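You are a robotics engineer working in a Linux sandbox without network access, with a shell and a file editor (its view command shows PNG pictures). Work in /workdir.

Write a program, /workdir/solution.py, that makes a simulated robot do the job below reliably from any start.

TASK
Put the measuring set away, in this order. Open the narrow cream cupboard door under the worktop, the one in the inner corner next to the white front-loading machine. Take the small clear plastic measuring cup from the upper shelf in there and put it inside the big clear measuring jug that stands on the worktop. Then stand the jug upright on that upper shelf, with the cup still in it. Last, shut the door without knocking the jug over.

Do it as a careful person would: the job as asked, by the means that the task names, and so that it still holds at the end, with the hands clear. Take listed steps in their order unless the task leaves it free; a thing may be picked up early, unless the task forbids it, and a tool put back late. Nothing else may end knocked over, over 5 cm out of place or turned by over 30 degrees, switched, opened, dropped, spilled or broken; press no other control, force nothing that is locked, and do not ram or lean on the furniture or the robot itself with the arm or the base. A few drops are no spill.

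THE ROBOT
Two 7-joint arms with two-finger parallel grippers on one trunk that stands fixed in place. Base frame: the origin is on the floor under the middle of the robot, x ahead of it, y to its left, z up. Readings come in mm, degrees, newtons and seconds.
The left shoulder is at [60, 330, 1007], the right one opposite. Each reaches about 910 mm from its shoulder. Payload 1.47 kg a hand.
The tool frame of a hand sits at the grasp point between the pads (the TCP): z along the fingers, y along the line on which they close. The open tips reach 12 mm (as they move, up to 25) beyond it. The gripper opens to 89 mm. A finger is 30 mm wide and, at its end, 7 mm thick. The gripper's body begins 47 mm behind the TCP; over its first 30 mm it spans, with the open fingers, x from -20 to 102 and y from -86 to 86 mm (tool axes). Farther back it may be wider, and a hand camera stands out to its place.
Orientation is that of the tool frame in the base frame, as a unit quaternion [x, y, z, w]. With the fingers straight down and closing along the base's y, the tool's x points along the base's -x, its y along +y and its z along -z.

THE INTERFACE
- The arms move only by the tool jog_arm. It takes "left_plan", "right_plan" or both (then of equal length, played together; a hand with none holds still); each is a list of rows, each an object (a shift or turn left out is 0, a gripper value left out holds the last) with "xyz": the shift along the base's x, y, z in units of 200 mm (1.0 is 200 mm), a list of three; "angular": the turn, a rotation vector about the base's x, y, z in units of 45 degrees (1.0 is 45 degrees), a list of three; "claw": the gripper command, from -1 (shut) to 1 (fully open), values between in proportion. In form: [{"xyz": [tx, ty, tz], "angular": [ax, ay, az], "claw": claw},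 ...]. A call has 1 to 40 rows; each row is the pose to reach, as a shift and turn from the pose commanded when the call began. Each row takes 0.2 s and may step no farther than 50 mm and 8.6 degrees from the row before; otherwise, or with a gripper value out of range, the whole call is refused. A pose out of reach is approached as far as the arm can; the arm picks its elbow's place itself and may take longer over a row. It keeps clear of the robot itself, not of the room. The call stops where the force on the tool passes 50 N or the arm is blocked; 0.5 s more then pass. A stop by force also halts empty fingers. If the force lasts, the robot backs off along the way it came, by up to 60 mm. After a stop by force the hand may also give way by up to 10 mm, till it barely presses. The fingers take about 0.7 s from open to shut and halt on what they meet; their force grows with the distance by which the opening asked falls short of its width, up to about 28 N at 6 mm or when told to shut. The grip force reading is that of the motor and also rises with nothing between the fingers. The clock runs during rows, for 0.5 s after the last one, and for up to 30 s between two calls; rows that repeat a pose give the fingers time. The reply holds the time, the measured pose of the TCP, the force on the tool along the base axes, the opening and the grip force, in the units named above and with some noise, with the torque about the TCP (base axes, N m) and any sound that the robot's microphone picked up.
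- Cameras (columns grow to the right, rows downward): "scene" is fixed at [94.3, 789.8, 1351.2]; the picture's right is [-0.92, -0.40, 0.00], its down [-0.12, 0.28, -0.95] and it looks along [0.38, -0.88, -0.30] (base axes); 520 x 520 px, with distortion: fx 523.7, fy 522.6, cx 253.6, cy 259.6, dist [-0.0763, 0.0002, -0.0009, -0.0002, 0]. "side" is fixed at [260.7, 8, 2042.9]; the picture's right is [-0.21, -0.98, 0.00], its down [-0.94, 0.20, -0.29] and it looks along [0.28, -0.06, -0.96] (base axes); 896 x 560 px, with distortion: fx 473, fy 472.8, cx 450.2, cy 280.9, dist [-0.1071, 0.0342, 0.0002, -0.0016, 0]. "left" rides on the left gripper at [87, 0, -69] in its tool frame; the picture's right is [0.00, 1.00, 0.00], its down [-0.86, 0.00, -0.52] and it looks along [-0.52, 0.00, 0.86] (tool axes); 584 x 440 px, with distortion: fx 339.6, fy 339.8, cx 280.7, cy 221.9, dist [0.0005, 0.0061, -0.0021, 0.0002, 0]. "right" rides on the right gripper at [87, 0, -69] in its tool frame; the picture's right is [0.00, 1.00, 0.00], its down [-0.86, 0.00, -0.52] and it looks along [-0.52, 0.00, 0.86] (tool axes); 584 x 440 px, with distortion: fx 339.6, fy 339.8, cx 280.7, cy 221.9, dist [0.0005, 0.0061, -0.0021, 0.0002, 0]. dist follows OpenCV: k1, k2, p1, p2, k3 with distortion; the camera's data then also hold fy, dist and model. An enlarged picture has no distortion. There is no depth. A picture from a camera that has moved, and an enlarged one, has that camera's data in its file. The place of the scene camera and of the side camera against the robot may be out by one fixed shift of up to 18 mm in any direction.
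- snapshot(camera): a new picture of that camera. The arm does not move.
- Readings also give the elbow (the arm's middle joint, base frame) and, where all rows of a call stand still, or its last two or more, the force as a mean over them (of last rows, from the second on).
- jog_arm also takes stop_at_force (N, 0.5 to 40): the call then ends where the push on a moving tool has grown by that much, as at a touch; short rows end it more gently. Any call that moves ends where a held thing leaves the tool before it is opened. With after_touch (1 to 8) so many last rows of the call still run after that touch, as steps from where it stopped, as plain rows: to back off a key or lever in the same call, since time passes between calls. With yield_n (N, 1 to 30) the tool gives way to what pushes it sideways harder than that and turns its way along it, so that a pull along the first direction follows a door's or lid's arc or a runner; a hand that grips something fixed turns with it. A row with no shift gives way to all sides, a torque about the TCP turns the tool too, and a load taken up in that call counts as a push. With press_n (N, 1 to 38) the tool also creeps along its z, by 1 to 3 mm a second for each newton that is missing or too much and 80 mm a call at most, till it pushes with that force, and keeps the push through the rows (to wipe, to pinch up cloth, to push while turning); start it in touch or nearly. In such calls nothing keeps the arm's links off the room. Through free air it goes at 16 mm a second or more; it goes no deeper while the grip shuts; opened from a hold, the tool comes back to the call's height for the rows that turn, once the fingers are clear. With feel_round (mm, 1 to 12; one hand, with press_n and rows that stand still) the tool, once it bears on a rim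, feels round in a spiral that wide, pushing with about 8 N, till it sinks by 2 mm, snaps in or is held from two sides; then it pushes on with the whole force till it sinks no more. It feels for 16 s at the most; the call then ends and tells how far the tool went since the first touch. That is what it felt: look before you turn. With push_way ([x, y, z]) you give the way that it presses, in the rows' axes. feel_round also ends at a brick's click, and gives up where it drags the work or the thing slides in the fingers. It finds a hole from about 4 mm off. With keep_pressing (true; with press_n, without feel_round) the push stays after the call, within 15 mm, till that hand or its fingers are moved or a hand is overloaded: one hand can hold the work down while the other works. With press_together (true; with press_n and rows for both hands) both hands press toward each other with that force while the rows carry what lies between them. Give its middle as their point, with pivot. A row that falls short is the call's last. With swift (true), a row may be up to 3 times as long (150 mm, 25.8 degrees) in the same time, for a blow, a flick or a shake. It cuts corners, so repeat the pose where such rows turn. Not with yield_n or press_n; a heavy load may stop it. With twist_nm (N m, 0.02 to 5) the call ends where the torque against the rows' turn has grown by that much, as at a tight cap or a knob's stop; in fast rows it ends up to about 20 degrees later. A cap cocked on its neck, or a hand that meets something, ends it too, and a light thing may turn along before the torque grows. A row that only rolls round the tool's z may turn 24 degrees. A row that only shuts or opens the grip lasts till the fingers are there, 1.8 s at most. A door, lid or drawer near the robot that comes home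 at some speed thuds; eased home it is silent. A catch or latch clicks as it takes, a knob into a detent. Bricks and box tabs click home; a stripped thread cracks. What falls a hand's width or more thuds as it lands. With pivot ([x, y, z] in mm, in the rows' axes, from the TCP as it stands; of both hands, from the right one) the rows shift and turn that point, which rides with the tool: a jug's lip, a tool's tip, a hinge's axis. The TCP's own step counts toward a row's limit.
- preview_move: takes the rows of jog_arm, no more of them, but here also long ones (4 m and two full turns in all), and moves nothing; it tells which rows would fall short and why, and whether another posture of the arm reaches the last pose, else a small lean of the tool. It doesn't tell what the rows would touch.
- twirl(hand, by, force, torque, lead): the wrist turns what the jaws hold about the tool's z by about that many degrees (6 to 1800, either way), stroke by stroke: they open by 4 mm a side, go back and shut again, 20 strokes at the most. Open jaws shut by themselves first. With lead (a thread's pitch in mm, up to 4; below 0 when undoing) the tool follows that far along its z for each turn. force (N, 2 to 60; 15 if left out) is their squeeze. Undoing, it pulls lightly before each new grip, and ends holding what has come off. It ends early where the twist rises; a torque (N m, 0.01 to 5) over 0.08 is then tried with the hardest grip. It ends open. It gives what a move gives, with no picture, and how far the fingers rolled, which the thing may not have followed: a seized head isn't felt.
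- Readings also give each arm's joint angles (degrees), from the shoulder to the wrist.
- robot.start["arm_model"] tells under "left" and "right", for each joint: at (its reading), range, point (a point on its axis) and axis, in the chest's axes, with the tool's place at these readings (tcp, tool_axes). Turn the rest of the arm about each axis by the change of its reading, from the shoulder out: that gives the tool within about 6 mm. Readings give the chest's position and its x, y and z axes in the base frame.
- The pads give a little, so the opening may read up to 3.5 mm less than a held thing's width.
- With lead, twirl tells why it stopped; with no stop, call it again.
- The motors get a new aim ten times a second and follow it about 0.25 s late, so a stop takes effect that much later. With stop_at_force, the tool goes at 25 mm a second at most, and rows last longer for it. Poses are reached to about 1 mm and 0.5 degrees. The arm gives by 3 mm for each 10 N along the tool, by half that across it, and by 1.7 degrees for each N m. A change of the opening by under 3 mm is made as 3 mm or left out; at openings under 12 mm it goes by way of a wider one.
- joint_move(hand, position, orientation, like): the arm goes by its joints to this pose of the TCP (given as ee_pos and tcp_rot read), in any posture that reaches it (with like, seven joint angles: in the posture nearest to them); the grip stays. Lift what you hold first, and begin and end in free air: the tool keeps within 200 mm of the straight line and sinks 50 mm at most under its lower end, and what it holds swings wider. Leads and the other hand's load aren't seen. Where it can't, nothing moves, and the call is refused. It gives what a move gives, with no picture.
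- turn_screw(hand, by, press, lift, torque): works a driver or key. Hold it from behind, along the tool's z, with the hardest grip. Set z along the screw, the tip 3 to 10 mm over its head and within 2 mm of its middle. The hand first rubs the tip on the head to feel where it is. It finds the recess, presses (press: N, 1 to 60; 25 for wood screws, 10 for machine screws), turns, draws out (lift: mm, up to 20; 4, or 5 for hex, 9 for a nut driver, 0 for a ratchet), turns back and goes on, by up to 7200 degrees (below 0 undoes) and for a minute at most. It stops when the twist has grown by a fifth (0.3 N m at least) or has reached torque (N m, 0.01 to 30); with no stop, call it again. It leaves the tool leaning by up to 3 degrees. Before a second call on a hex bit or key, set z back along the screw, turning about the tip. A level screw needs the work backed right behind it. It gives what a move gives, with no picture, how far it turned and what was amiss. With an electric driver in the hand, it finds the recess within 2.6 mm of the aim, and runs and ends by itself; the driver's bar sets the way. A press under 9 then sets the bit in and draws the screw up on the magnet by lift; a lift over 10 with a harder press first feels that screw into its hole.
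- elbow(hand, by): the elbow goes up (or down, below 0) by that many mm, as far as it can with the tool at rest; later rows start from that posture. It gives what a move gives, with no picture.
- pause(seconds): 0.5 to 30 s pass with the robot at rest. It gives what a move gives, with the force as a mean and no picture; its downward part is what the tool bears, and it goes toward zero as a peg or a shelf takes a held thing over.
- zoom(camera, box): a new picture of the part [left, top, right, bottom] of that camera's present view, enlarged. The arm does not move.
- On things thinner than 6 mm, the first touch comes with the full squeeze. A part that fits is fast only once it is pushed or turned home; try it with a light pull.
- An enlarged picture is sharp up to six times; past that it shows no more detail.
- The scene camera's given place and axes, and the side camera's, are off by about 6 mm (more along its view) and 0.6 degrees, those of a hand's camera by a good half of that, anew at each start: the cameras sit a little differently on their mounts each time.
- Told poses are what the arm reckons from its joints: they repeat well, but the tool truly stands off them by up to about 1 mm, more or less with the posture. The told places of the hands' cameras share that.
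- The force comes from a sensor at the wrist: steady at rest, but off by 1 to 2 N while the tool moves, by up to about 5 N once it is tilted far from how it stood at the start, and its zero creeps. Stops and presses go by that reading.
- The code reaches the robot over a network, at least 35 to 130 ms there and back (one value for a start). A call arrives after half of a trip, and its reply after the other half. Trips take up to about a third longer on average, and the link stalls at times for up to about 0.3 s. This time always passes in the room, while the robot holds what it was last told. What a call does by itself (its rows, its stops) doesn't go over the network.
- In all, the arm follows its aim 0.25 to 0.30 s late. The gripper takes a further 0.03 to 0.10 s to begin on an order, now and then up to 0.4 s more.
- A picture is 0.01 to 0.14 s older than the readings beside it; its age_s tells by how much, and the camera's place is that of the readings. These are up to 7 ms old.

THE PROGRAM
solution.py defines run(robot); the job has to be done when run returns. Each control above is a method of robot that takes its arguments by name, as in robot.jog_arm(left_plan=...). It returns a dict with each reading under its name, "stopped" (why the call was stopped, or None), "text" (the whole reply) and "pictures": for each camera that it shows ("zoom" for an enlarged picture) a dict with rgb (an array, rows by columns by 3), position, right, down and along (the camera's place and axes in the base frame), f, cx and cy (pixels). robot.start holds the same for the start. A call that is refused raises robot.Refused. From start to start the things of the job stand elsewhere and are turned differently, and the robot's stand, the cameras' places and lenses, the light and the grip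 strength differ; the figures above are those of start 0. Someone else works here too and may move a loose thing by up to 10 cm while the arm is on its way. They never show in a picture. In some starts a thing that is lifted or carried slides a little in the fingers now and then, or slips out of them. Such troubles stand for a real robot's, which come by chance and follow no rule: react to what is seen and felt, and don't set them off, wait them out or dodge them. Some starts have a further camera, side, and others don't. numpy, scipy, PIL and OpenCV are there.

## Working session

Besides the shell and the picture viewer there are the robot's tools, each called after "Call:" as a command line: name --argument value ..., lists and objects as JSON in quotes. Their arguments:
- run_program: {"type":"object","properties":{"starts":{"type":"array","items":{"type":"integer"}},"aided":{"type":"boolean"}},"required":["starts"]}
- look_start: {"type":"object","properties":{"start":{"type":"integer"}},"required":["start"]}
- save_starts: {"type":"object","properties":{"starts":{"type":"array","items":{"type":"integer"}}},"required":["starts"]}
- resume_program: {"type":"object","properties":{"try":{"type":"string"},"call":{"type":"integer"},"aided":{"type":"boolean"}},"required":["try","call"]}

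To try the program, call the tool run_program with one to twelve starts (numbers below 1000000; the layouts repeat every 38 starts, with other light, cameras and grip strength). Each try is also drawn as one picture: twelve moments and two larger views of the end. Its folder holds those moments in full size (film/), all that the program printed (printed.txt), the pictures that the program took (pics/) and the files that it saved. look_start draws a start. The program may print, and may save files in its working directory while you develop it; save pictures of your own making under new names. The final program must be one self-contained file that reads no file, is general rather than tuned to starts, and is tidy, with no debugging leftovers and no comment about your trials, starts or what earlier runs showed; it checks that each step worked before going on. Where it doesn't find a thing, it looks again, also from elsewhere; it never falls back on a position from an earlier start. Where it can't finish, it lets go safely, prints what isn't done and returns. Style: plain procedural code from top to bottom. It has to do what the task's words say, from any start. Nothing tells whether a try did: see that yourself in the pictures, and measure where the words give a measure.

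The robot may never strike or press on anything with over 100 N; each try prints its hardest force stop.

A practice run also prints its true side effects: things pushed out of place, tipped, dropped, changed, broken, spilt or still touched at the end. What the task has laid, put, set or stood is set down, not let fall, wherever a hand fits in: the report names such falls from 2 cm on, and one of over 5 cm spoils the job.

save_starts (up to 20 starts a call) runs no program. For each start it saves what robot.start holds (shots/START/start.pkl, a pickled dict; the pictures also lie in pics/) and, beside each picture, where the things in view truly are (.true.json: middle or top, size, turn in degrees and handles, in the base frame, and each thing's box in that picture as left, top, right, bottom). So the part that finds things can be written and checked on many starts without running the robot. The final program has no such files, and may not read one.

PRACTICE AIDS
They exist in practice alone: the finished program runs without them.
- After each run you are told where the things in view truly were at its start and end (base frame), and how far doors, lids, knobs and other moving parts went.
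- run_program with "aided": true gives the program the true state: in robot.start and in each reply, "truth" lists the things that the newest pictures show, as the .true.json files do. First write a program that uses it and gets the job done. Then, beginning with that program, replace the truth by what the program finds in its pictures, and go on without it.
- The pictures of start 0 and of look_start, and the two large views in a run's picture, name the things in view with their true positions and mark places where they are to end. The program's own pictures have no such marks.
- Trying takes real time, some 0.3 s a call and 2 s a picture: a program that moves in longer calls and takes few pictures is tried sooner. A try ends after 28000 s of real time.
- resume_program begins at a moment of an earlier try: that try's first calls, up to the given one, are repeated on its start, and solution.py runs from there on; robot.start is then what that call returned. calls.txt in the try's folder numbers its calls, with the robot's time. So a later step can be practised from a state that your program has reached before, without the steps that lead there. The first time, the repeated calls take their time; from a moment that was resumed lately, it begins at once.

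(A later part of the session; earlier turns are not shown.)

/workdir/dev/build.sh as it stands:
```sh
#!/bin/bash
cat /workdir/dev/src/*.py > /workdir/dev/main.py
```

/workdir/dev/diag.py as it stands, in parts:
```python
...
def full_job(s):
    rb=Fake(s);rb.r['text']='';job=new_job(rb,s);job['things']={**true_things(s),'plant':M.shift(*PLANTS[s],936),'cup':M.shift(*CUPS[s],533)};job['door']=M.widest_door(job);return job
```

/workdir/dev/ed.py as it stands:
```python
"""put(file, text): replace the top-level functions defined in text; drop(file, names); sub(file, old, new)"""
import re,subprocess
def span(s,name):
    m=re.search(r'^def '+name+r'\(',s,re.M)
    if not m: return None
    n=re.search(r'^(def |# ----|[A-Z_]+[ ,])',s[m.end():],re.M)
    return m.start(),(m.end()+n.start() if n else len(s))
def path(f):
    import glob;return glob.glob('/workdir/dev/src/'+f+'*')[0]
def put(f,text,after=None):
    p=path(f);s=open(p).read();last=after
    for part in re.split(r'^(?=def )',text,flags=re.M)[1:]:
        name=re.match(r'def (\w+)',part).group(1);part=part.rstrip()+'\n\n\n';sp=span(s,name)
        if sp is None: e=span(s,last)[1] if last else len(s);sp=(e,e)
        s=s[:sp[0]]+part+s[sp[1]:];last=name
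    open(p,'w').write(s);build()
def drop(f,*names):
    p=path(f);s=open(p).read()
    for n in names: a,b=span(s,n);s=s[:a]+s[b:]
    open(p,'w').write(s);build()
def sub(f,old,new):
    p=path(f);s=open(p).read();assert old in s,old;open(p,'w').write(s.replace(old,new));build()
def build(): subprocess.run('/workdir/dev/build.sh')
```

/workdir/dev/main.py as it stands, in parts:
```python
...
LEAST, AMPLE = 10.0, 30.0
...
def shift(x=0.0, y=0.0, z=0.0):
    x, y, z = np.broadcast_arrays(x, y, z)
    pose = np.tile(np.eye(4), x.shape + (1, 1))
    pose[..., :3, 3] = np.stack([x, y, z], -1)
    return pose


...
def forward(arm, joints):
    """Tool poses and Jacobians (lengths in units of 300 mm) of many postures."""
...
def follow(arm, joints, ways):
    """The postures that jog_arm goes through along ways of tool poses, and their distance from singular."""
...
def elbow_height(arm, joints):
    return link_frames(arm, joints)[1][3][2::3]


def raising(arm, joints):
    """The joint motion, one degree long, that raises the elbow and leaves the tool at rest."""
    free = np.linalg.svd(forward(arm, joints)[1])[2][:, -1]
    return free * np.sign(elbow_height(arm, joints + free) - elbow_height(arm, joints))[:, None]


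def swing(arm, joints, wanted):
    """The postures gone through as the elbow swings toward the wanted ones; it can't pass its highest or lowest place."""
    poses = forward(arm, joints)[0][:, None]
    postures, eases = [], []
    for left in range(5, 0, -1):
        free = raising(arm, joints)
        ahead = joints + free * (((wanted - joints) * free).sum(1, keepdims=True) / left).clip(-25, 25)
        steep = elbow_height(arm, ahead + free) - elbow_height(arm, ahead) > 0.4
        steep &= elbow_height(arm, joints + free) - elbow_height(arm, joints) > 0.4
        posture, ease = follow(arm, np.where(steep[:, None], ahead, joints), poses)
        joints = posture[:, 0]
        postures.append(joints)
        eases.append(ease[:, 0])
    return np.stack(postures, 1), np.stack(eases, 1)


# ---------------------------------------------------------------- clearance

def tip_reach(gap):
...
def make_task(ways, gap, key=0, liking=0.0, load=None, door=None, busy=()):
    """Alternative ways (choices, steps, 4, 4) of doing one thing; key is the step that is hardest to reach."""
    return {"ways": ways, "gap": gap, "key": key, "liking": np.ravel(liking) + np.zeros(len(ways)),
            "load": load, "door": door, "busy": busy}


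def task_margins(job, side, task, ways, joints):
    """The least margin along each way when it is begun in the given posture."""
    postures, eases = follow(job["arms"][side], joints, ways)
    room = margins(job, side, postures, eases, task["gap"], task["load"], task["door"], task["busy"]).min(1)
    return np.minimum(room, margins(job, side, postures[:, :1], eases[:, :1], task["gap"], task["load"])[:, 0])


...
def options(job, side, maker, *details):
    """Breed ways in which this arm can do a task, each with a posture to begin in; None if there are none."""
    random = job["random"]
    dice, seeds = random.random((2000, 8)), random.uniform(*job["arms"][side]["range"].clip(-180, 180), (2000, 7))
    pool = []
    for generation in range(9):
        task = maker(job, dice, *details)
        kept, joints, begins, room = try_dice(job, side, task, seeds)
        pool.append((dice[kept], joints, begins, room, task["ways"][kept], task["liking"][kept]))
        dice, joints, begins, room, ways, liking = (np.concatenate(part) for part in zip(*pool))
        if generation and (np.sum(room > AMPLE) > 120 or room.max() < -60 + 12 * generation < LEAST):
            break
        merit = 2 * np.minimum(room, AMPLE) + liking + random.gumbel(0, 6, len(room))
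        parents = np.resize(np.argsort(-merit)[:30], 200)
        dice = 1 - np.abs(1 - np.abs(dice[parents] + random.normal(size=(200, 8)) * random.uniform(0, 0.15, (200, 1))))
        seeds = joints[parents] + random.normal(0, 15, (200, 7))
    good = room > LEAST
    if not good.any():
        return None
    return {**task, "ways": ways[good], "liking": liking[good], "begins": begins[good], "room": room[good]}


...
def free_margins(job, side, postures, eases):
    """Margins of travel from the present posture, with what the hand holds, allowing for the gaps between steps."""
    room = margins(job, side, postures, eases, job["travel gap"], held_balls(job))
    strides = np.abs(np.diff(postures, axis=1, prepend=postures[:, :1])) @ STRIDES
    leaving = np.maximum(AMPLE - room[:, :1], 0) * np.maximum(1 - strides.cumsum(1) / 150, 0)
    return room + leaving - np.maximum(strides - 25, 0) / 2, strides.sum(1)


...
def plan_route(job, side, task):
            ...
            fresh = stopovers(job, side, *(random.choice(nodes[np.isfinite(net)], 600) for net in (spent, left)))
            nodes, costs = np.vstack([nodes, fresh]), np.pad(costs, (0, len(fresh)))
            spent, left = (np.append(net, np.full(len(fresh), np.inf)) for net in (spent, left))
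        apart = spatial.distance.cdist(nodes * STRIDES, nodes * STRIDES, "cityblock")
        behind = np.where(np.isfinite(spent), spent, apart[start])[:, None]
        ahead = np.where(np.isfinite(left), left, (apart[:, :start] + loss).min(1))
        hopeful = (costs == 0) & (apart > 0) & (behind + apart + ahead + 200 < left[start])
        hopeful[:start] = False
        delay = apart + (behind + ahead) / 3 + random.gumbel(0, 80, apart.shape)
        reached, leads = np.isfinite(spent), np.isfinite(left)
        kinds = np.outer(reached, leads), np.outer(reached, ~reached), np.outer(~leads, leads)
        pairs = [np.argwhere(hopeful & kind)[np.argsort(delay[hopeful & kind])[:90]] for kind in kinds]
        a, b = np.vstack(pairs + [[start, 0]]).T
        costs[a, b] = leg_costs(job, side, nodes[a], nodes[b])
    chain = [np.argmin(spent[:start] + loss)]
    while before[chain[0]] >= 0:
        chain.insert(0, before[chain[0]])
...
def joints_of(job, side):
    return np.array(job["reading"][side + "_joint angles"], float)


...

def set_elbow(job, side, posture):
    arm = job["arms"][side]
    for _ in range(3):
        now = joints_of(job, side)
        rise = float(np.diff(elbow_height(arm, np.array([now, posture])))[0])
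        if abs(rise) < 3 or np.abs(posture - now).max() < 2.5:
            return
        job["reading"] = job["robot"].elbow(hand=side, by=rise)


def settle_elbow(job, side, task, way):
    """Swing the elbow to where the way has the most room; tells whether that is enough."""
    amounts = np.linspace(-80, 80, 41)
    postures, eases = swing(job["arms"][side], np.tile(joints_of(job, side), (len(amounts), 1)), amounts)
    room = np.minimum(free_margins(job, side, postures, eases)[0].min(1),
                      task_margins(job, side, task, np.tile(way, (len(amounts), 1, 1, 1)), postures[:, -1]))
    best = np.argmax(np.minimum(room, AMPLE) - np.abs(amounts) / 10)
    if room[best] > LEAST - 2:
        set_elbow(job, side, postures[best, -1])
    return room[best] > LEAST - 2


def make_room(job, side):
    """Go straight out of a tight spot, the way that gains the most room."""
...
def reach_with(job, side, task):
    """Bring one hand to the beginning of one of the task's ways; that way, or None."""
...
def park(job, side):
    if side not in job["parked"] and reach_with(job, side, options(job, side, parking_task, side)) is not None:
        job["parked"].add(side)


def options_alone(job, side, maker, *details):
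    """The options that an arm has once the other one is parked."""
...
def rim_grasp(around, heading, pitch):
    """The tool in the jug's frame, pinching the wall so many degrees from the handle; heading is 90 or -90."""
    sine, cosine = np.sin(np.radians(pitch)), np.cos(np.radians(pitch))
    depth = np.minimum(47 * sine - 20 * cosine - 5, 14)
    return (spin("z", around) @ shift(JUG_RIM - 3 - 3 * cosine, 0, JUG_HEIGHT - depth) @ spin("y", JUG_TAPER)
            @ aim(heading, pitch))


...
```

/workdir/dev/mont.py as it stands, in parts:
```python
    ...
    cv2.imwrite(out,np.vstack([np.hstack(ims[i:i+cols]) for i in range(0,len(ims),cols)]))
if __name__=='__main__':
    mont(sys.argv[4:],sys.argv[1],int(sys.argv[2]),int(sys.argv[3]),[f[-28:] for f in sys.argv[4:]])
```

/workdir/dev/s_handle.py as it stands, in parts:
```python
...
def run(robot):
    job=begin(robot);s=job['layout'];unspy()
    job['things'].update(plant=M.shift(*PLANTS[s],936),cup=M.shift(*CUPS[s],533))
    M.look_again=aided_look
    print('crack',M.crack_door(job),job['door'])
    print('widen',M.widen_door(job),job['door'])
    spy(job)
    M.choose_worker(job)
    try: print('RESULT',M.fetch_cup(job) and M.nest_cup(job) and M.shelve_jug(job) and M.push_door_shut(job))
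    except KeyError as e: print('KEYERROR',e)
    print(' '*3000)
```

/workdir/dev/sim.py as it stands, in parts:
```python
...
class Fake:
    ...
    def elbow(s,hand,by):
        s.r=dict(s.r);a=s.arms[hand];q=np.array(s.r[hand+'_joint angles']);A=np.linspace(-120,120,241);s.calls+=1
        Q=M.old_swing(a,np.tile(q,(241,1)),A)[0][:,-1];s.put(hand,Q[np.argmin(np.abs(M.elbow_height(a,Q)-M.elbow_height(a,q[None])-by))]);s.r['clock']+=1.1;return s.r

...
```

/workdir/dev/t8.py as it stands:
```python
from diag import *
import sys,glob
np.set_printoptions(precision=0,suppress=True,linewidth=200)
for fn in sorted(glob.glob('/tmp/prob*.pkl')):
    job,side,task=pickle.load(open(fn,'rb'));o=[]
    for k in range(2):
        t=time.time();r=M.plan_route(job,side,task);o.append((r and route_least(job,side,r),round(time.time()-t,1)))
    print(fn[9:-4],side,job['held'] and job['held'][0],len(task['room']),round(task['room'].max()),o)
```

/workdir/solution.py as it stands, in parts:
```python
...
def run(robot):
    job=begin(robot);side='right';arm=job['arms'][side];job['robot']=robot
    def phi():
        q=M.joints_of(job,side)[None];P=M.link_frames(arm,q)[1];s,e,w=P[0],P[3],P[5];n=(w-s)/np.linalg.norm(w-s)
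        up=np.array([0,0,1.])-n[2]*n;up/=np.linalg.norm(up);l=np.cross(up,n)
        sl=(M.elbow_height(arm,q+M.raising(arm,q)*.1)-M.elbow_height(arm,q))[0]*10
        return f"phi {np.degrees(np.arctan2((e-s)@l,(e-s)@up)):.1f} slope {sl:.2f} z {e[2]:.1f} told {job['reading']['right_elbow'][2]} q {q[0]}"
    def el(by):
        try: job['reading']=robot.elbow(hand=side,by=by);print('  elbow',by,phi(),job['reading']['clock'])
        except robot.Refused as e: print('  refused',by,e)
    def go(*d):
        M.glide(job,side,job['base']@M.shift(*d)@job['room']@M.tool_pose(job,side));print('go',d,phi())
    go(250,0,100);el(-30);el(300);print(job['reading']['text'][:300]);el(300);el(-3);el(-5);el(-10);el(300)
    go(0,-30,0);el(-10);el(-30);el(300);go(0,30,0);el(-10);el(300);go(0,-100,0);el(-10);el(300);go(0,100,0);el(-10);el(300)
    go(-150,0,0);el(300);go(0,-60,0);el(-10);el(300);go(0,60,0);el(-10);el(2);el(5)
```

Call:
run_program --starts '[0]' --aided true

```text
start 0: the program ran to its end; ended at 39 s after 30 calls; force stops 0; side effects: none; picture: runs/017_start0/film.png
truly, at the start (base frame, mm): corner cupboard door middle [604.0, -120.0, 530.0], turned to 0.0 degrees (shut 0.0, open 72.0); measuring jug middle [779.0, -139.0, 1008.0], turned 95.0 degrees; potted thyme middle [558.0, -431.0, 1046.0], turned -135.0 degrees
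truly, at the end (base frame, mm): corner cupboard door middle [604.0, -120.0, 530.0], turned to 0.0 degrees (shut 0.0, open 72.0); measuring jug middle [779.0, -139.0, 1008.0], turned 95.0 degrees
truly, parts that move: corner cupboard door turns from 0 (shut) to 72 (open) degrees: 0 at the start, 0 to 0 on the way, 0 at the end
[  25.1   19.7  -30.9   23.5   14.7  138.3 -173.4] 9.4
go (0, -30, 0) phi 10.9 slope 0.04 z 1280.7 told 1281.0 q [  22.    13.5  -23.1   33.4    7.   133.8 -175.7]
  elbow -10 phi -36.9 slope 0.16 z 1276.2 told 1276.0 q [ -22.8   19.    62.7   31.7  -25.2  136.5 -160.4] 13.0
  elbow -30 phi -59.5 slope 0.18 z 1270.4 told 1270.1 q [ -23.2   24.9   83.8   28.2  -42.   141.1 -155.1] 14.2
  elbow 300 phi -44.4 slope 0.19 z 1274.6 told 1275.0 q [ -24.4   20.9   71.    31.   -30.5  137.8 -158.3] 15.5
go (0, 30, 0) phi 134.9 slope 0.50 z 1265.9 told 1266.0 q [  -8.    23.6   62.8   22.1  -35.1  141.2 -156.1]
  elbow -10 phi 135.2 slope 0.51 z 1265.9 told 1266.0 q [  -8.1   23.6   62.8   22.2  -35.1  141.2 -156.1] 17.8
  elbow 300 phi 134.9 slope 0.50 z 1265.9 told 1266.0 q [  -8.1   23.6   62.8   22.1  -35.1  141.2 -156.1] 18.8
go (0, -100, 0) phi -40.7 slope 0.20 z 1278.7 told 1279.1 q [ -40.2   19.1   72.5   34.8  -27.1  136.  -168.9]
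  elbow -10 phi -59.1 slope 0.23 z 1273.5 told 1273.0 q [ -40.1   24.4   89.1   32.6  -40.1  139.8 -163.9] 22.0
  elbow 300 phi -41.3 slope 0.20 z 1278.4 told 1277.9 q [ -39.9   19.3   72.8   34.5  -27.5  136.2 -168.7] 23.2
go (0, 100, 0) phi 133.5 slope 0.45 z 1265.6 told 1265.9 q [  -7.9   23.8   63.4   21.7  -35.9  141.4 -156.1]
  elbow -10 phi 133.8 slope 0.48 z 1265.9 told 1265.9 q [  -8.1   23.7   63.5   21.9  -35.8  141.4 -156.1] 25.9
  elbow 300 phi 133.8 slope 0.48 z 1265.9 told 1265.9 q [  -8.1   23.7   63.5   21.9  -35.8  141.4 -156.1] 26.9
go (-150, 0, 0) phi -58.4 slope 0.46 z 1283.3 told 1283.0 q [ -86.    29.8  147.9   69.7  -22.   134.1 -130.4]
  elbow 300 phi -19.5 slope 0.12 z 1298.6 told 1298.9 q [-130.8   21.1  164.3   71.3   -7.5  128.9 -150.3] 30.7
go (0, -60, 0) phi -43.9 slope 0.31 z 1289.2 told 1289.1 q [-118.6   27.3  154.9   72.2  -15.4  131.8 -151.8]
  elbow -10 phi -55.1 slope 0.41 z 1284.0 told 1283.9 q [-106.9   29.9  151.7   71.6  -19.4  133.7 -145.7] 33.4
  elbow 300 phi -43.9 slope 0.31 z 1289.2 told 1289.0 q [-118.4   27.3  154.9   72.2  -15.5  131.9 -151.7] 34.5
go (0, 60, 0) phi -31.3 slope 0.21 z 1295.5 told 1295.0 q [-114.8   23.1  156.9   70.9  -12.   130.  -144.2]
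  elbow -10 phi -47.4 slope 0.36 z 1289.1 told 1289.1 q [ -96.8   26.8  150.3   70.2  -17.8  132.1 -136.1] 37.3
  elbow 2 phi -47.1 slope 0.36 z 1289.2 told 1289.1 q [ -96.9   26.7  150.3   70.2  -17.8  132.1 -136.2] 38.2
  elbow 5 phi -47.1 slope 0.36 z 1289.2 told 1289.1 q [ -96.9   26.7  150.3   70.2  -17.8  132.1 -136.2] 39.2
```

```bash
cd /workdir; head -16 runs/017_start0/printed.txt | cut -c1-330; grep -h "elbow" runs/016_start11/printed.txt | cut -c1-70 | head -30; grep -h elbow runs/016_start11/calls.txt | head -3
```

```text
layout 0 {'jug': array([155. , -82.5]), 'plant': array([ 194.5, -436.3])}
go (250, 0, 100) phi 19.3 slope 0.44 z 1267.7 told 1268.0 q [  25.    19.7  -30.9   23.5   14.8  138.3 -173.4]
  elbow -30 phi 19.3 slope 0.44 z 1267.7 told 1268.0 q [  25.1   19.7  -30.9   23.5   14.7  138.3 -173.4] 3.9
  elbow 300 phi 19.3 slope 0.44 z 1267.7 told 1268.0 q [  25.1   19.7  -30.9   23.5   14.7  138.3 -173.4] 4.8
clock: 4.8
left_ee_pos: [318.7, 35.5, 1272.0]
left_tcp_rot: [0.0, 1.0, 0.0, 0.0]
left_force: [0.2, 0.0, 0.0]
left_moment: [0.0, 0.03, 0.0]
left_finger_gap: 88.8
left_finger_force: 0.0
left_joint angles: [44.0, -2.6, 4.4, 67.2, 0.2, 115.3, -131.5]
left_elbow: [85.0, 300.0, 1302.1]
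right_ee_pos: [443.
  elbow 300 phi 19.3 slope 0.44 z 1267.7 told 1268.0 q [  25.1   19.7  -30.9   23.5   14.7  138.3 -173.4] 5.7
  elbow -3 phi 19.3 slope 0.44 z 1267.7 told 1268.0 q [  25.1   19.7  -30.9   23.5   14.7  138.3 -173.4] 6.6
  [45] elbow {'hand': 'right', 'by': -34.04163303452037} t 95.7 p [-23
  [46] elbow {'hand': 'right', 'by': -3.4679806205119803} t 96.7 p [-2
  [47] elbow {'hand': 'right', 'by': -3.4679806205119803} t 97.7 p [-2
  [49] elbow {'hand': 'right', 'by': 6.3477634018768185} t 101.6 p [-1
  [63] elbow {'hand': 'right', 'by': -10.096300607692001} t 124.3 p [ 
  [66] elbow {'hand': 'right', 'by': 42.92546892959763} t 132.4 p [-18
  [67] elbow {'hand': 'right', 'by': 3.5679942626795764} t 133.3 p [-1
  [68] elbow {'hand': 'right', 'by': 3.5679942626795764} t 134.3 p [-1
  [70] elbow {'hand': 'right', 'by': 19.176530136619476} t 139.6 p [  
  [85] elbow {'hand': 'right', 'by': 21.55016439424253} t 163.0 p [ -7
  [99] elbow {'hand': 'right', 'by': 10.563807434309638} t 187.6 p [-2
  [127] elbow {'hand': 'right', 'by': -16.610913206986652} t 236.1 p [
  [128] elbow {'hand': 'right', 'by': -4.582615385636927} t 237.1 p [ 
  [129] elbow {'hand': 'right', 'by': -4.582615385636927} t 238.1 p [ 
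  [143] elbow {'hand': 'right', 'by': 13.731329163370447} t 264.7 p [ 
  [145] elbow {'hand': 'right', 'by': 21.312425438959053} t 268.1 p [ 
45 95.7 s elbow
46 96.7 s elbow
47 97.7 s elbow
```

```bash
cd /workdir; python - <<'E'
s=open('solution.py').read()
s=s[:s.index('    go(250,0,100)')]+'''    def at(*p):
        t=M.options(job,side,lambda job,dice:M.make_task(M.shift(*p)@M.aim(20+0*dice[:,:1],36),89))
        k=np.abs(t['begins'][:,5]-70)<35;t={**t,**{n:t[n][k] for n in ('ways','liking','begins','room')}}
        print('at',p,M.reach_with(job,side,t) is not None,phi())
    M.park(job,'left')
    at(-130,-260,1100);el(-40);el(300);el(300);el(-8);el(300);go(0,100,0);el(300);go(0,-200,0);el(-8);el(-20);el(300);el(300)
    at(-150,-260,800);el(-40);el(300);el(300);el(-8);el(300);go(0,60,0);el(300);go(-60,-120,0);el(-8);el(-20);el(300);el(-6);el(-7);el(6);el(7)
'''
open('solution.py','w').write(s.replace(" told {job['reading']['right_elbow'][2]}","").replace("{q[0]}","{np.round(q[0]).astype(int).tolist()}")+"    print(' '*3000)\n")
E
```

```text
(no output)
```

Call:
run_program --starts '[0]' --aided true

```text
start 0: the program crashed; ended at 6 s after 1 calls; force stops 0; side effects: none; picture: runs/018_start0/film.png
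truly, at the start (base frame, mm): corner cupboard door middle [604.0, -120.0, 530.0], turned to 0.0 degrees (shut 0.0, open 72.0); measuring jug middle [779.0, -139.0, 1008.0], turned 95.0 degrees; potted thyme middle [558.0, -431.0, 1046.0], turned -135.0 degrees
truly, at the end (base frame, mm): corner cupboard door middle [604.0, -120.0, 530.0], turned to 0.0 degrees (shut 0.0, open 72.0); measuring jug middle [779.0, -139.0, 1008.0], turned 95.0 degrees; potted thyme middle [558.0, -431.0, 1046.0], turned -135.0 degrees
truly, parts that move: corner cupboard door turns from 0 (shut) to 72 (open) degrees: 0 at the start, 0 to 0 on the way, 0 at the end
layout 0 {'jug': array([155. , -82.5]), 'plant': array([ 194.5, -436.3])}
   route left 398 ([56], 492) 0.1
Traceback (most recent call last):
  File "solution.py", line 20, in run
    M.park(job,'left')
    ~~~~~~^^^^^^^^^^^^
  File "/workdir/dev/main.py", line 632, in park
    if side not in job["parked"] and reach_with(job, side, options(job, side, parking_task, side)) is not None:
                                     ~~~~~~~~~~^^^^^^^^^^^^^^^^^^^^^^^^^^^^^^^^^^^^^^^^^^^^^^^^^^^
  File "/workdir/dev/main.py", line 614, in reach_with
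    if drive(job, side, task, route):
       ~~~~~^^^^^^^^^^^^^^^^^^^^^^^^
  File "/workdir/dev/main.py", line 596, in drive
    return np.linalg.norm(move) < 8 and np.linalg.norm(turn) < 3 and settle_elbow(job, side, task, route["way"])
                                                                     ~~~~~~~~~~~~^^^^^^^^^^^^^^^^^^^^^^^^^^^^^^^
  File "/workdir/dev/main.py", line 560, in settle_elbow
    postures, eases = swing(job["arms"][side], np.tile(joints_of(job, side), (len(amounts), 1)), amounts)
                      ~~~~~^^^^^^^^^^^^^^^^^^^^^^^^^^^^^^^^^^^^^^^^^^^^^^^^^^^^^^^^^^^^^^^^^^^^^^^^^^^^^^
  File "/workdir/dev/main.py", line 230, in swing
    ahead = joints + free * (((wanted - joints) * free).sum(1, keepdims=True) / left).clip(-25, 25)
                               ~~~~~~~^~~~~~~~
ValueError: operands could not be broadcast together with shapes (41,) (41,7)
```

```bash
cd /workdir; cut -c1-120 runs/018_start0/printed.txt
```

```text
layout 0 {'jug': array([155. , -82.5]), 'plant': array([ 194.5, -436.3])}
   route left 398 ([56], 492) 0.1
Traceback (most recent call last):
  File "solution.py", line 20, in run
    M.park(job,'left')
    ~~~~~~^^^^^^^^^^^^
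  File "/workdir/dev/main.py", line 632, in park
    if side not in job["parked"] and reach_with(job, side, options(job, side, parking_task, side)) is not None:
                                     ~~~~~~~~~~^^^^^^^^^^^^^^^^^^^^^^^^^^^^^^^^^^^^^^^^^^^^^^^^^^^
  File "/workdir/dev/main.py", line 614, in reach_with
    if drive(job, side, task, route):
       ~~~~~^^^^^^^^^^^^^^^^^^^^^^^^
  File "/workdir/dev/main.py", line 596, in drive
    return np.linalg.norm(move) < 8 and np.linalg.norm(turn) < 3 and settle_elbow(job, side, task, route["way"])
                                                                     ~~~~~~~~~~~~^^^^^^^^^^^^^^^^^^^^^^^^^^^^^^^
  File "/workdir/dev/main.py", line 560, in settle_elbow
    postures, eases = swing(job["arms"][side], np.tile(joints_of(job, side), (len(amounts), 1)), amounts)
                      ~~~~~^^^^^^^^^^^^^^^^^^^^^^^^^^^^^^^^^^^^^^^^^^^^^^^^^^^^^^^^^^^^^^^^^^^^^^^^^^^^^^
  File "/workdir/dev/main.py", line 230, in swing
    ahead = joints + free * (((wanted - joints) * free).sum(1, keepdims=True) / left).clip(-25, 25)
                               ~~~~~~~^~~~~~~~
ValueError: operands could not be broadcast together with shapes (41,) (41,7) 
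```

```bash
cd /workdir/dev; python - <<'E'
from ed import *
put('30','''
def settle_elbow(job, side, task, way):
    """Swing the elbow to where the way has the most room; tells whether that is enough."""
    arm, amounts = job["arms"][side], np.linspace(-60, 60, 41)
    joints = np.tile(joints_of(job, side), (len(amounts), 1))
    postures, eases = swing(arm, joints, joints + amounts[:, None] * raising(arm, joints))
    room = np.minimum(free_margins(job, side, postures, eases)[0].min(1),
                      task_margins(job, side, task, np.tile(way, (len(amounts), 1, 1, 1)), postures[:, -1]))
    best = np.argmax(np.minimum(room, AMPLE) - np.abs(amounts) / 10)
    if room[best] > LEAST - 2:
        set_elbow(job, side, postures[best, -1])
    return task_margins(job, side, task, way[None], joints_of(job, side))[0] > LEAST - 3
''')
E
```

```text
(no output)
```

Call:
run_program --starts '[0]' --aided true

```text
start 0: the program ran to its end; ended at 52 s after 30 calls; force stops 0; side effects: none; picture: runs/019_start0/film.png
truly, at the start (base frame, mm): corner cupboard door middle [604.0, -120.0, 530.0], turned to 0.0 degrees (shut 0.0, open 72.0); measuring jug middle [779.0, -139.0, 1008.0], turned 95.0 degrees; potted thyme middle [558.0, -431.0, 1046.0], turned -135.0 degrees
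truly, at the end (base frame, mm): corner cupboard door middle [604.0, -120.0, 530.0], turned to 0.0 degrees (shut 0.0, open 72.0); measuring jug middle [779.0, -139.0, 1008.0], turned 95.0 degrees; tumble dryer power button middle [619.0, 133.0, 762.0], slid to -0.0 (shut 0.0, open 2.0); tumble dryer start button middle [662.0, 90.0, 762.0], slid to -0.0 (shut 0.0, open 2.0); tumble dryer programme dial middle [497.0, 244.0, 778.0], turned to -0.0 degrees (shut 0.0, open 300.0); potted thyme middle [558.0, -431.0, 1046.0], turned -135.0 degrees
truly, parts that move: corner cupboard door turns from 0 (shut) to 72 (open) degrees: 0 at the start, 0 to 0 on the way, 0 at the end; tumble dryer start button slides from 0 (shut) to 2 (open) mm: -0 at the start, -0 to -0 on the way, -0 at the end; tumble dryer power button slides from 0 (shut) to 2 (open) mm: -0 at the start, -0 to -0 on the way, -0 at the end; tumble dryer programme dial turns from 0 (shut) to 300 (open) degrees: -0 at the start, -0 to -0 on the way, -0 at the end; tumble dryer door turns from 0 (shut) to 100 (open) degrees: 0 at the start, 0 to 0 on the way, 0 at the end
```

```bash
cd /workdir; cut -c1-120 $(ls -d runs/*_start0 | tail -1)/printed.txt
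```

```text
layout 0 {'jug': array([155. , -82.5]), 'plant': array([ 194.5, -436.3])}
   route left 398 ([56], 492) 0.1
   route right 202 ([71], 785) 0.1
at (-130, -260, 1100) True phi 7.4 slope 0.11 z 1302.2 q [29, -16, 22, 126, -52, 65, 98]
  elbow -40 phi 36.0 slope 1.14 z 1264.3 q [-18, -34, 58, 128, -26, 49, 80] 15.2
  elbow 300 phi 12.4 slope 0.23 z 1299.1 q [15, -18, 34, 126, -48, 62, 96] 16.7
  elbow 300 phi 12.6 slope 0.23 z 1299.0 q [15, -18, 34, 126, -48, 62, 96] 17.6
  elbow -8 phi 16.6 slope 0.36 z 1295.4 q [7, -20, 41, 126, -45, 59, 93] 18.7
  elbow 300 phi 10.9 slope 0.19 z 1300.2 q [20, -17, 30, 126, -50, 62, 96] 19.8
go (0, 100, 0) phi -2.3 slope 0.01 z 1297.6 q [22, 3, 41, 106, -58, 78, 105]
  elbow 300 phi -2.3 slope 0.01 z 1297.6 q [22, 3, 41, 107, -58, 78, 105] 22.6
go (0, -200, 0) phi 13.7 slope 0.35 z 1280.7 q [18, -33, 19, 140, -48, 51, 86]
  elbow -8 phi 17.4 slope 0.45 z 1277.4 q [12, -34, 23, 141, -45, 49, 84] 26.2
  elbow -20 phi 28.9 slope 0.79 z 1261.5 q [-3, -39, 34, 142, -33, 43, 75] 27.3
  elbow 300 phi 2.9 slope 0.08 z 1286.4 q [37, -30, 4, 139, -57, 59, 92] 28.8
  elbow 300 phi 2.9 slope 0.08 z 1286.4 q [37, -30, 4, 139, -56, 59, 92] 29.8
   route right 137 ([43], 352) 0.1
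at (-150, -260, 800) True phi -5.4 slope 0.11 z 1266.1 q [39, 20, 16, 134, -83, 59, 147]
  elbow -40 phi -31.0 slope 1.33 z 1229.6 q [-3, 36, 61, 134, -96, 81, 147] 34.9
  elbow 300 phi -7.4 slope 0.16 z 1264.9 q [34, 20, 22, 134, -84, 60, 147] 36.4
  elbow 300 phi -7.5 slope 0.16 z 1264.9 q [33, 20, 22, 134, -84, 60, 147] 37.3
  elbow -8 phi -11.5 slope 0.28 z 1261.7 q [24, 22, 32, 134, -86, 64, 147] 38.4
  elbow 300 phi -2.4 slope 0.05 z 1267.1 q [47, 19, 7, 134, -82, 56, 146] 39.7
go (0, 60, 0) phi -4.2 slope 0.11 z 1248.6 q [50, 26, 10, 124, -76, 61, 143]
  elbow 300 phi -4.2 slope 0.11 z 1248.6 q [50, 26, 10, 124, -76, 61, 143] 42.2
go (-60, -120, 0) phi -1.3 slope 0.01 z 1289.6 q [48, 8, 9, 150, -83, 55, 153]
  elbow -8 phi -8.8 slope 0.16 z 1286.2 q [10, 12, 48, 150, -86, 62, 154] 46.0
  elbow -20 phi -22.1 slope 1.02 z 1268.7 q [-13, 24, 70, 150, -91, 74, 154] 47.2
  elbow 300 phi -10.6 slope 0.24 z 1284.7 q [5, 13, 53, 150, -87, 64, 154] 48.4
  elbow -6 phi -11.4 slope 0.27 z 1284.0 q [3, 14, 55, 150, -87, 64, 154] 49.4
  elbow -7 phi -15.0 slope 0.48 z 1280.0 q [-4, 17, 62, 150, -88, 68, 154] 50.4
  elbow 6 phi -13.9 slope 0.42 z 1281.2 q [-2, 16, 60, 150, -88, 67, 154] 51.4
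  elbow 7 phi -11.0 slope 0.25 z 1284.3 q [4, 14, 54, 150, -87, 64, 154] 52.4
                                                                                                                        
```

```bash
cd /workdir/dev; export OMP_NUM_THREADS=1; python - <<'E'
from ed import *
put('10','''
def swing(arm, joints, wanted):
    """The postures gone through as the elbow swings toward the wanted ones; it can't pass its highest or lowest place."""
    poses = forward(arm, joints)[0][:, None]
    postures, eases = [], []
    for left in range(5, 0, -1):
        free = raising(arm, joints)
        ahead = joints + free * (((wanted - joints) * free).sum(1, keepdims=True) / left).clip(-25, 25)
        posture, ease = follow(arm, ahead, poses)
        onward = raising(arm, posture[:, 0])
        before, after = (elbow_height(arm, at + way) - elbow_height(arm, at - way)
                         for at, way in ((joints, free), (posture[:, 0], onward)))
        steep = (before > 0.1) & (after > np.minimum(before, 0.5)) & ((free * onward).sum(1) > 0)
        joints = np.where(steep[:, None], posture[:, 0], joints)
        postures.append(joints)
        eases.append(ease[:, 0])
    return np.stack(postures, 1), np.stack(eases, 1)
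''')
put('30','''
def set_elbow(job, side, posture):
    """Swing the elbow toward a posture, if there is room; the robot stops 4 mm short of what is asked."""
    arm = job["arms"][side]
    for _ in range(2):
        now = joints_of(job, side)[None]
        postures, eases = swing(arm, now, posture)
        rise = float(elbow_height(arm, postures[:, -1])[0] - elbow_height(arm, now)[0])
        if (abs(rise) < 2 or np.abs(postures[:, -1] - now).max() < 2
                or free_margins(job, side, postures, eases)[0].min() < LEAST - 4):
            return
        job["reading"] = job["robot"].elbow(hand=side, by=rise + 4 * np.sign(rise))
''')
sub('20','(behind + ahead) / 3','(behind + ahead) / (3 if np.isfinite(left[start]) else 3 + attempt)')
t=open('sim.py').read()
t=t.replace('> 0.5\n','> 0.02\n').replace("-M.elbow_height(a,q[None])-by))]","-M.elbow_height(a,q[None])-by+4*np.sign(by)))]");open('sim.py','w').write(t)
E
time python t8.py
```

```text
0 right None 609 46 [(([89, 63, 38], 1097), 0.9), (([89, 52, 42], 1141), 0.9)]
10 right jug 590 27 [(([51, 68, 44, 40, 35, 32, 37], 1631), 1.6), (([51, 85, 40, 63, 35, 16], 1810), 1.8)]
11 right jug 1074 30 [(([29, 19, 46, 45, 46], 1947), 1.9), (([38, 42, 33, 64, 46, 46], 2154), 1.8)]
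13 left jug 446 22 [(None, 8.1), (None, 8.0)]
15 right jug 578 27 [(([51, 38, 39, 45, 30], 2419), 1.6), (([51, 31, 63, 20], 1947), 1.4)]
30 right None 227 21 [(([80, 59, 39], 1249), 0.7), (([32, 76], 1296), 0.8)]
32 right jug 9 16 [(None, 7.4), (None, 7.1)]
36 right jug 721 40 [(([39, 38, 32, 58], 1498), 1.3), (([47, 42, 67, 34], 1493), 1.3)]
5 right jug 104 18 [(([43, 35, 41, 29, 29, 15, 19], 2643), 2.5), (([37, 56, 59, 37, 21, 22], 2181), 2.1)]
6 right jug 22 15 [(([48, 58, 42, 26], 1461), 1.2), (([51, 58, 30], 1541), 1.2)]
real	0m54.359s
user	0m51.278s
sys	0m2.522s
```

```bash
cd /workdir/dev; cat mont.py | head -20; ls ../runs/016_start11/*.pkl | xargs -n1 basename | tr '\n' ' '; cat > show.py <<'E'
import sys,pickle,glob,cv2,numpy as np
def tile(ims,cols,out,scale=1):
    h=max(i.shape[0] for i in ims);w=max(i.shape[1] for i in ims);rows=(len(ims)+cols-1)//cols;o=np.zeros((rows*h,cols*w,3),np.uint8)
    for k,i in enumerate(ims): o[k//cols*h:k//cols*h+i.shape[0],k%cols*w:k%cols*w+i.shape[1]]=i
    cv2.imwrite(out,cv2.resize(o,None,fx=scale,fy=scale,interpolation=cv2.INTER_AREA))
if __name__=='__main__':
    ims=[]
    for n in sys.argv[2:]:
        f=glob.glob(f'/workdir/runs/{sys.argv[1]}/v{int(n):03d}_*.pkl')[0];i=pickle.load(open(f,'rb'))['rgb'][:,:,::-1].copy();cv2.putText(i,f.split('/')[-1],(5,20),0,.6,(0,0,255),2);ims.append(i)
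    tile(ims,3 if len(ims)>4 else 2,'/workdir/dev/m1.png',.9)
E
python show.py 016_start11 34 53 55 88 115 131
```

```text
import sys, cv2, numpy as np
def mont(files,out,cols,w,labels=None):
    ims=[]
    for i,f in enumerate(files):
        im=cv2.imread(f) if isinstance(f,str) else f
        h=int(im.shape[0]*w/im.shape[1])
        im=cv2.resize(im,(w,h),interpolation=cv2.INTER_AREA)
        if labels: cv2.putText(im,str(labels[i]),(5,18),0,0.6,(0,255,255),2)
        ims.append(im)
    H=max(i.shape[0] for i in ims)
    ims=[np.pad(i,((0,H-i.shape[0]),(0,0),(0,0))) for i in ims]
    while len(ims)%cols: ims.append(np.zeros_like(ims[0]))
    cv2.imwrite(out,np.vstack([np.hstack(ims[i:i+cols]) for i in range(0,len(ims),cols)]))
if __name__=='__main__':
    mont(sys.argv[4:],sys.argv[1],int(sys.argv[2]),int(sys.argv[3]),[f[-28:] for f in sys.argv[4:]])
v026_before.pkl v028_after.pkl v034_jugnear.pkl v037_before.pkl v039_after.pkl v042_held.pkl v051_held.pkl v053_cupnear.pkl v055_cupnear.pkl v058_cupnear.pkl v060_cupnear.pkl v061_held.pkl v072_held.pkl v075_before.pkl v077_after.pkl v079_before.pkl v081_after.pkl v088_cupnear.pkl v091_before.pkl v093_after.pkl v096_held.pkl v102_held.pkl v105_before.pkl v107_after.pkl v115_cupnear.pkl v118_before.pkl v120_after.pkl v123_held.pkl v131_held.pkl v134_before.pkl v136_after.pkl v138_before.pkl v140_after.pkl v148_jugnear.pkl v151_before.pkl v153_after.pkl v156_held.pkl v157_held.pkl 
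```

View /workdir/dev/m1.png

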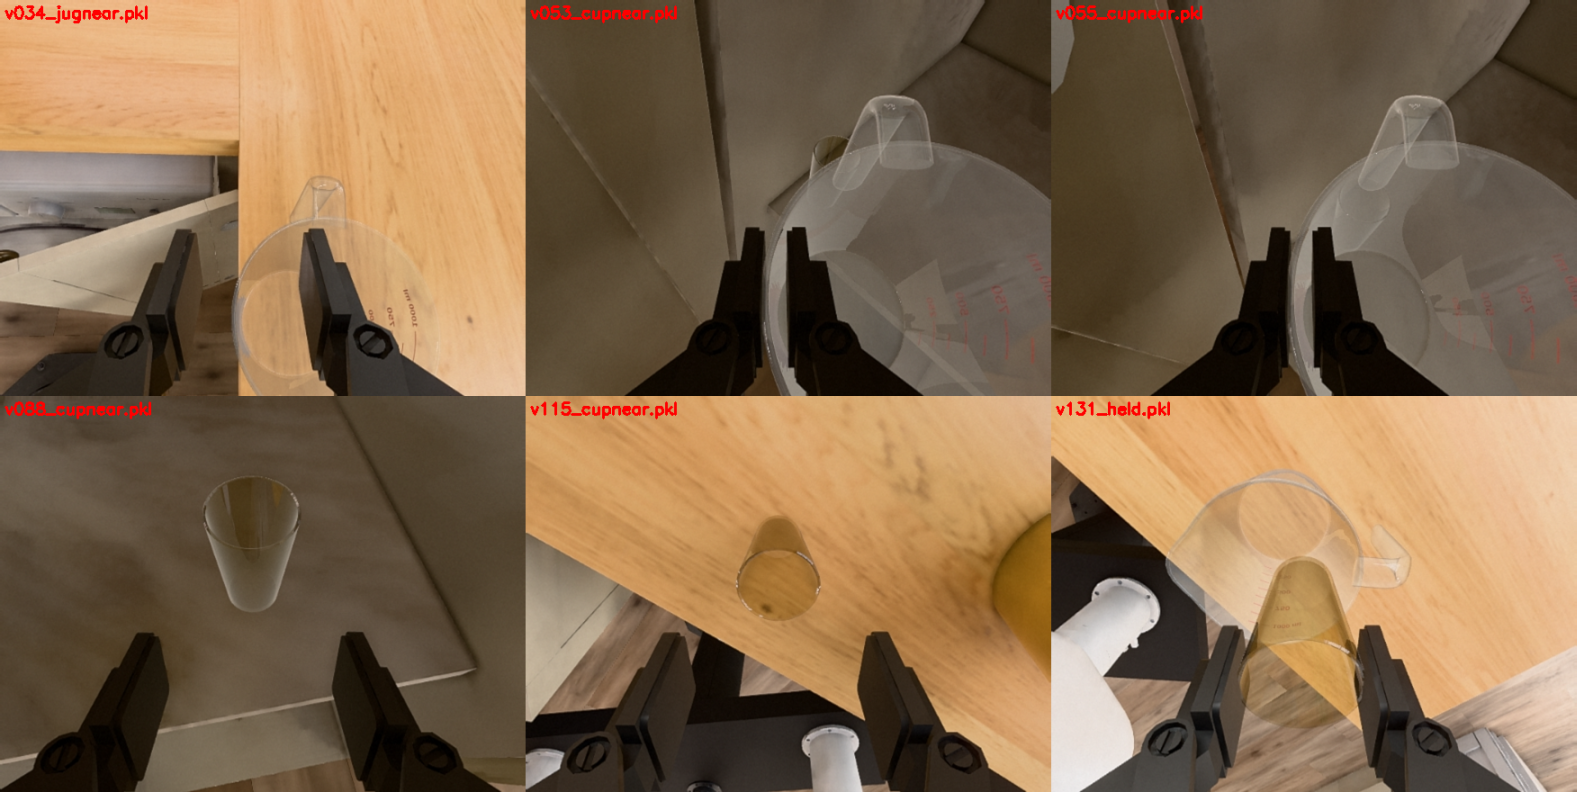

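```bash
cd /workdir/dev; export OMP_NUM_THREADS=1; cat > t10.py <<'E'
from diag import *
import sys
np.set_printoptions(precision=0,suppress=True,linewidth=200)
src=inspect.getsource(M.options).replace('range(9)','range(14)').replace('or room.max() < -60 + 12 * generation < LEAST','').replace('room > LEAST','room > -500').replace('gumbel(0, 6','gumbel(0, 2').replace('+ liking +','+');exec(src,M.__dict__)
for s in [int(a) for a in sys.argv[1:]]:
    job=full_job(s);cup=job['things']['cup'][:3,3]
    for side in M.SIDES:
        sh=job['arms'][side]['points'][0];d=np.linalg.norm(cup+[0,0,150]-sh)
        if d>1080: continue
        o=[]
        for a in (-125,-110,-95,-80,95,115):
            for p in (25,):
                g=M.rim_grasp(a,-90*np.sign(a),p);t=M.options_alone(job,side,M.hook_task,g,np.array([150,-200,533.]));o.append(f"{a}:{t['room'].max():.0f}")
        print(s,side,sh[:2],cup[:2],round(d),' '.join(o),flush=True)
E
(python t10.py 2 6 9 10 8 > /tmp/a.txt & python t10.py 12 19 32 23 18 > /tmp/b.txt; wait); cat /tmp/a.txt /tmp/b.txt
```

```text
2 right [-429. -817.] [ 296. -218.] 995 -125:-85 -110:-12 -95:-20 -80:-44 95:-93 115:-64
6 right [-329. -716.] [ 315. -308.] 828 -125:2 -110:15 -95:15 -80:12 95:7 115:10
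9 right [-229. -916.] [ 349. -306.] 901 -125:-152 -110:-111 -95:-65 -80:-39 95:-56 115:-54
10 right [-229. -717.] [ 379. -219.] 850 -125:-0 -110:0 -95:21 -80:25 95:5 115:10
8 left [-696. -250.] [ 293. -308.] 1042 -125:-176 -110:-149 -95:-204 -80:-156 95:-194 115:-80
8 right [-229. -717.] [ 293. -308.] 738 -125:11 -110:16 -95:18 -80:23 95:12 115:25
12 left [-696. -349.] [ 328. -281.] 1076 -125:-154 -110:-167 -95:-250 -80:-283 95:-229 115:-191
12 right [-229. -816.] [ 328. -281.] 837 -125:3 -110:6 -95:7 -80:5 95:2 115:3
19 right [-279. -816.] [ 388. -310.] 898 -125:-96 -110:-42 -95:-17 -80:-23 95:-31 115:-34
32 left [-696. -251.] [ 281. -328.] 1032 -125:-119 -110:-50 -95:-112 -80:-200 95:-158 115:-74
32 right [-229. -717.] [ 281. -328.] 719 -125:-0 -110:13 -95:16 -80:18 95:6 115:14
23 right [-329. -716.] [ 308. -306.] 824 -125:8 -110:16 -95:16 -80:10 95:8 115:13
18 right [-229. -717.] [ 351. -224.] 827 -125:7 -110:8 -95:28 -80:27 95:23 115:19
```

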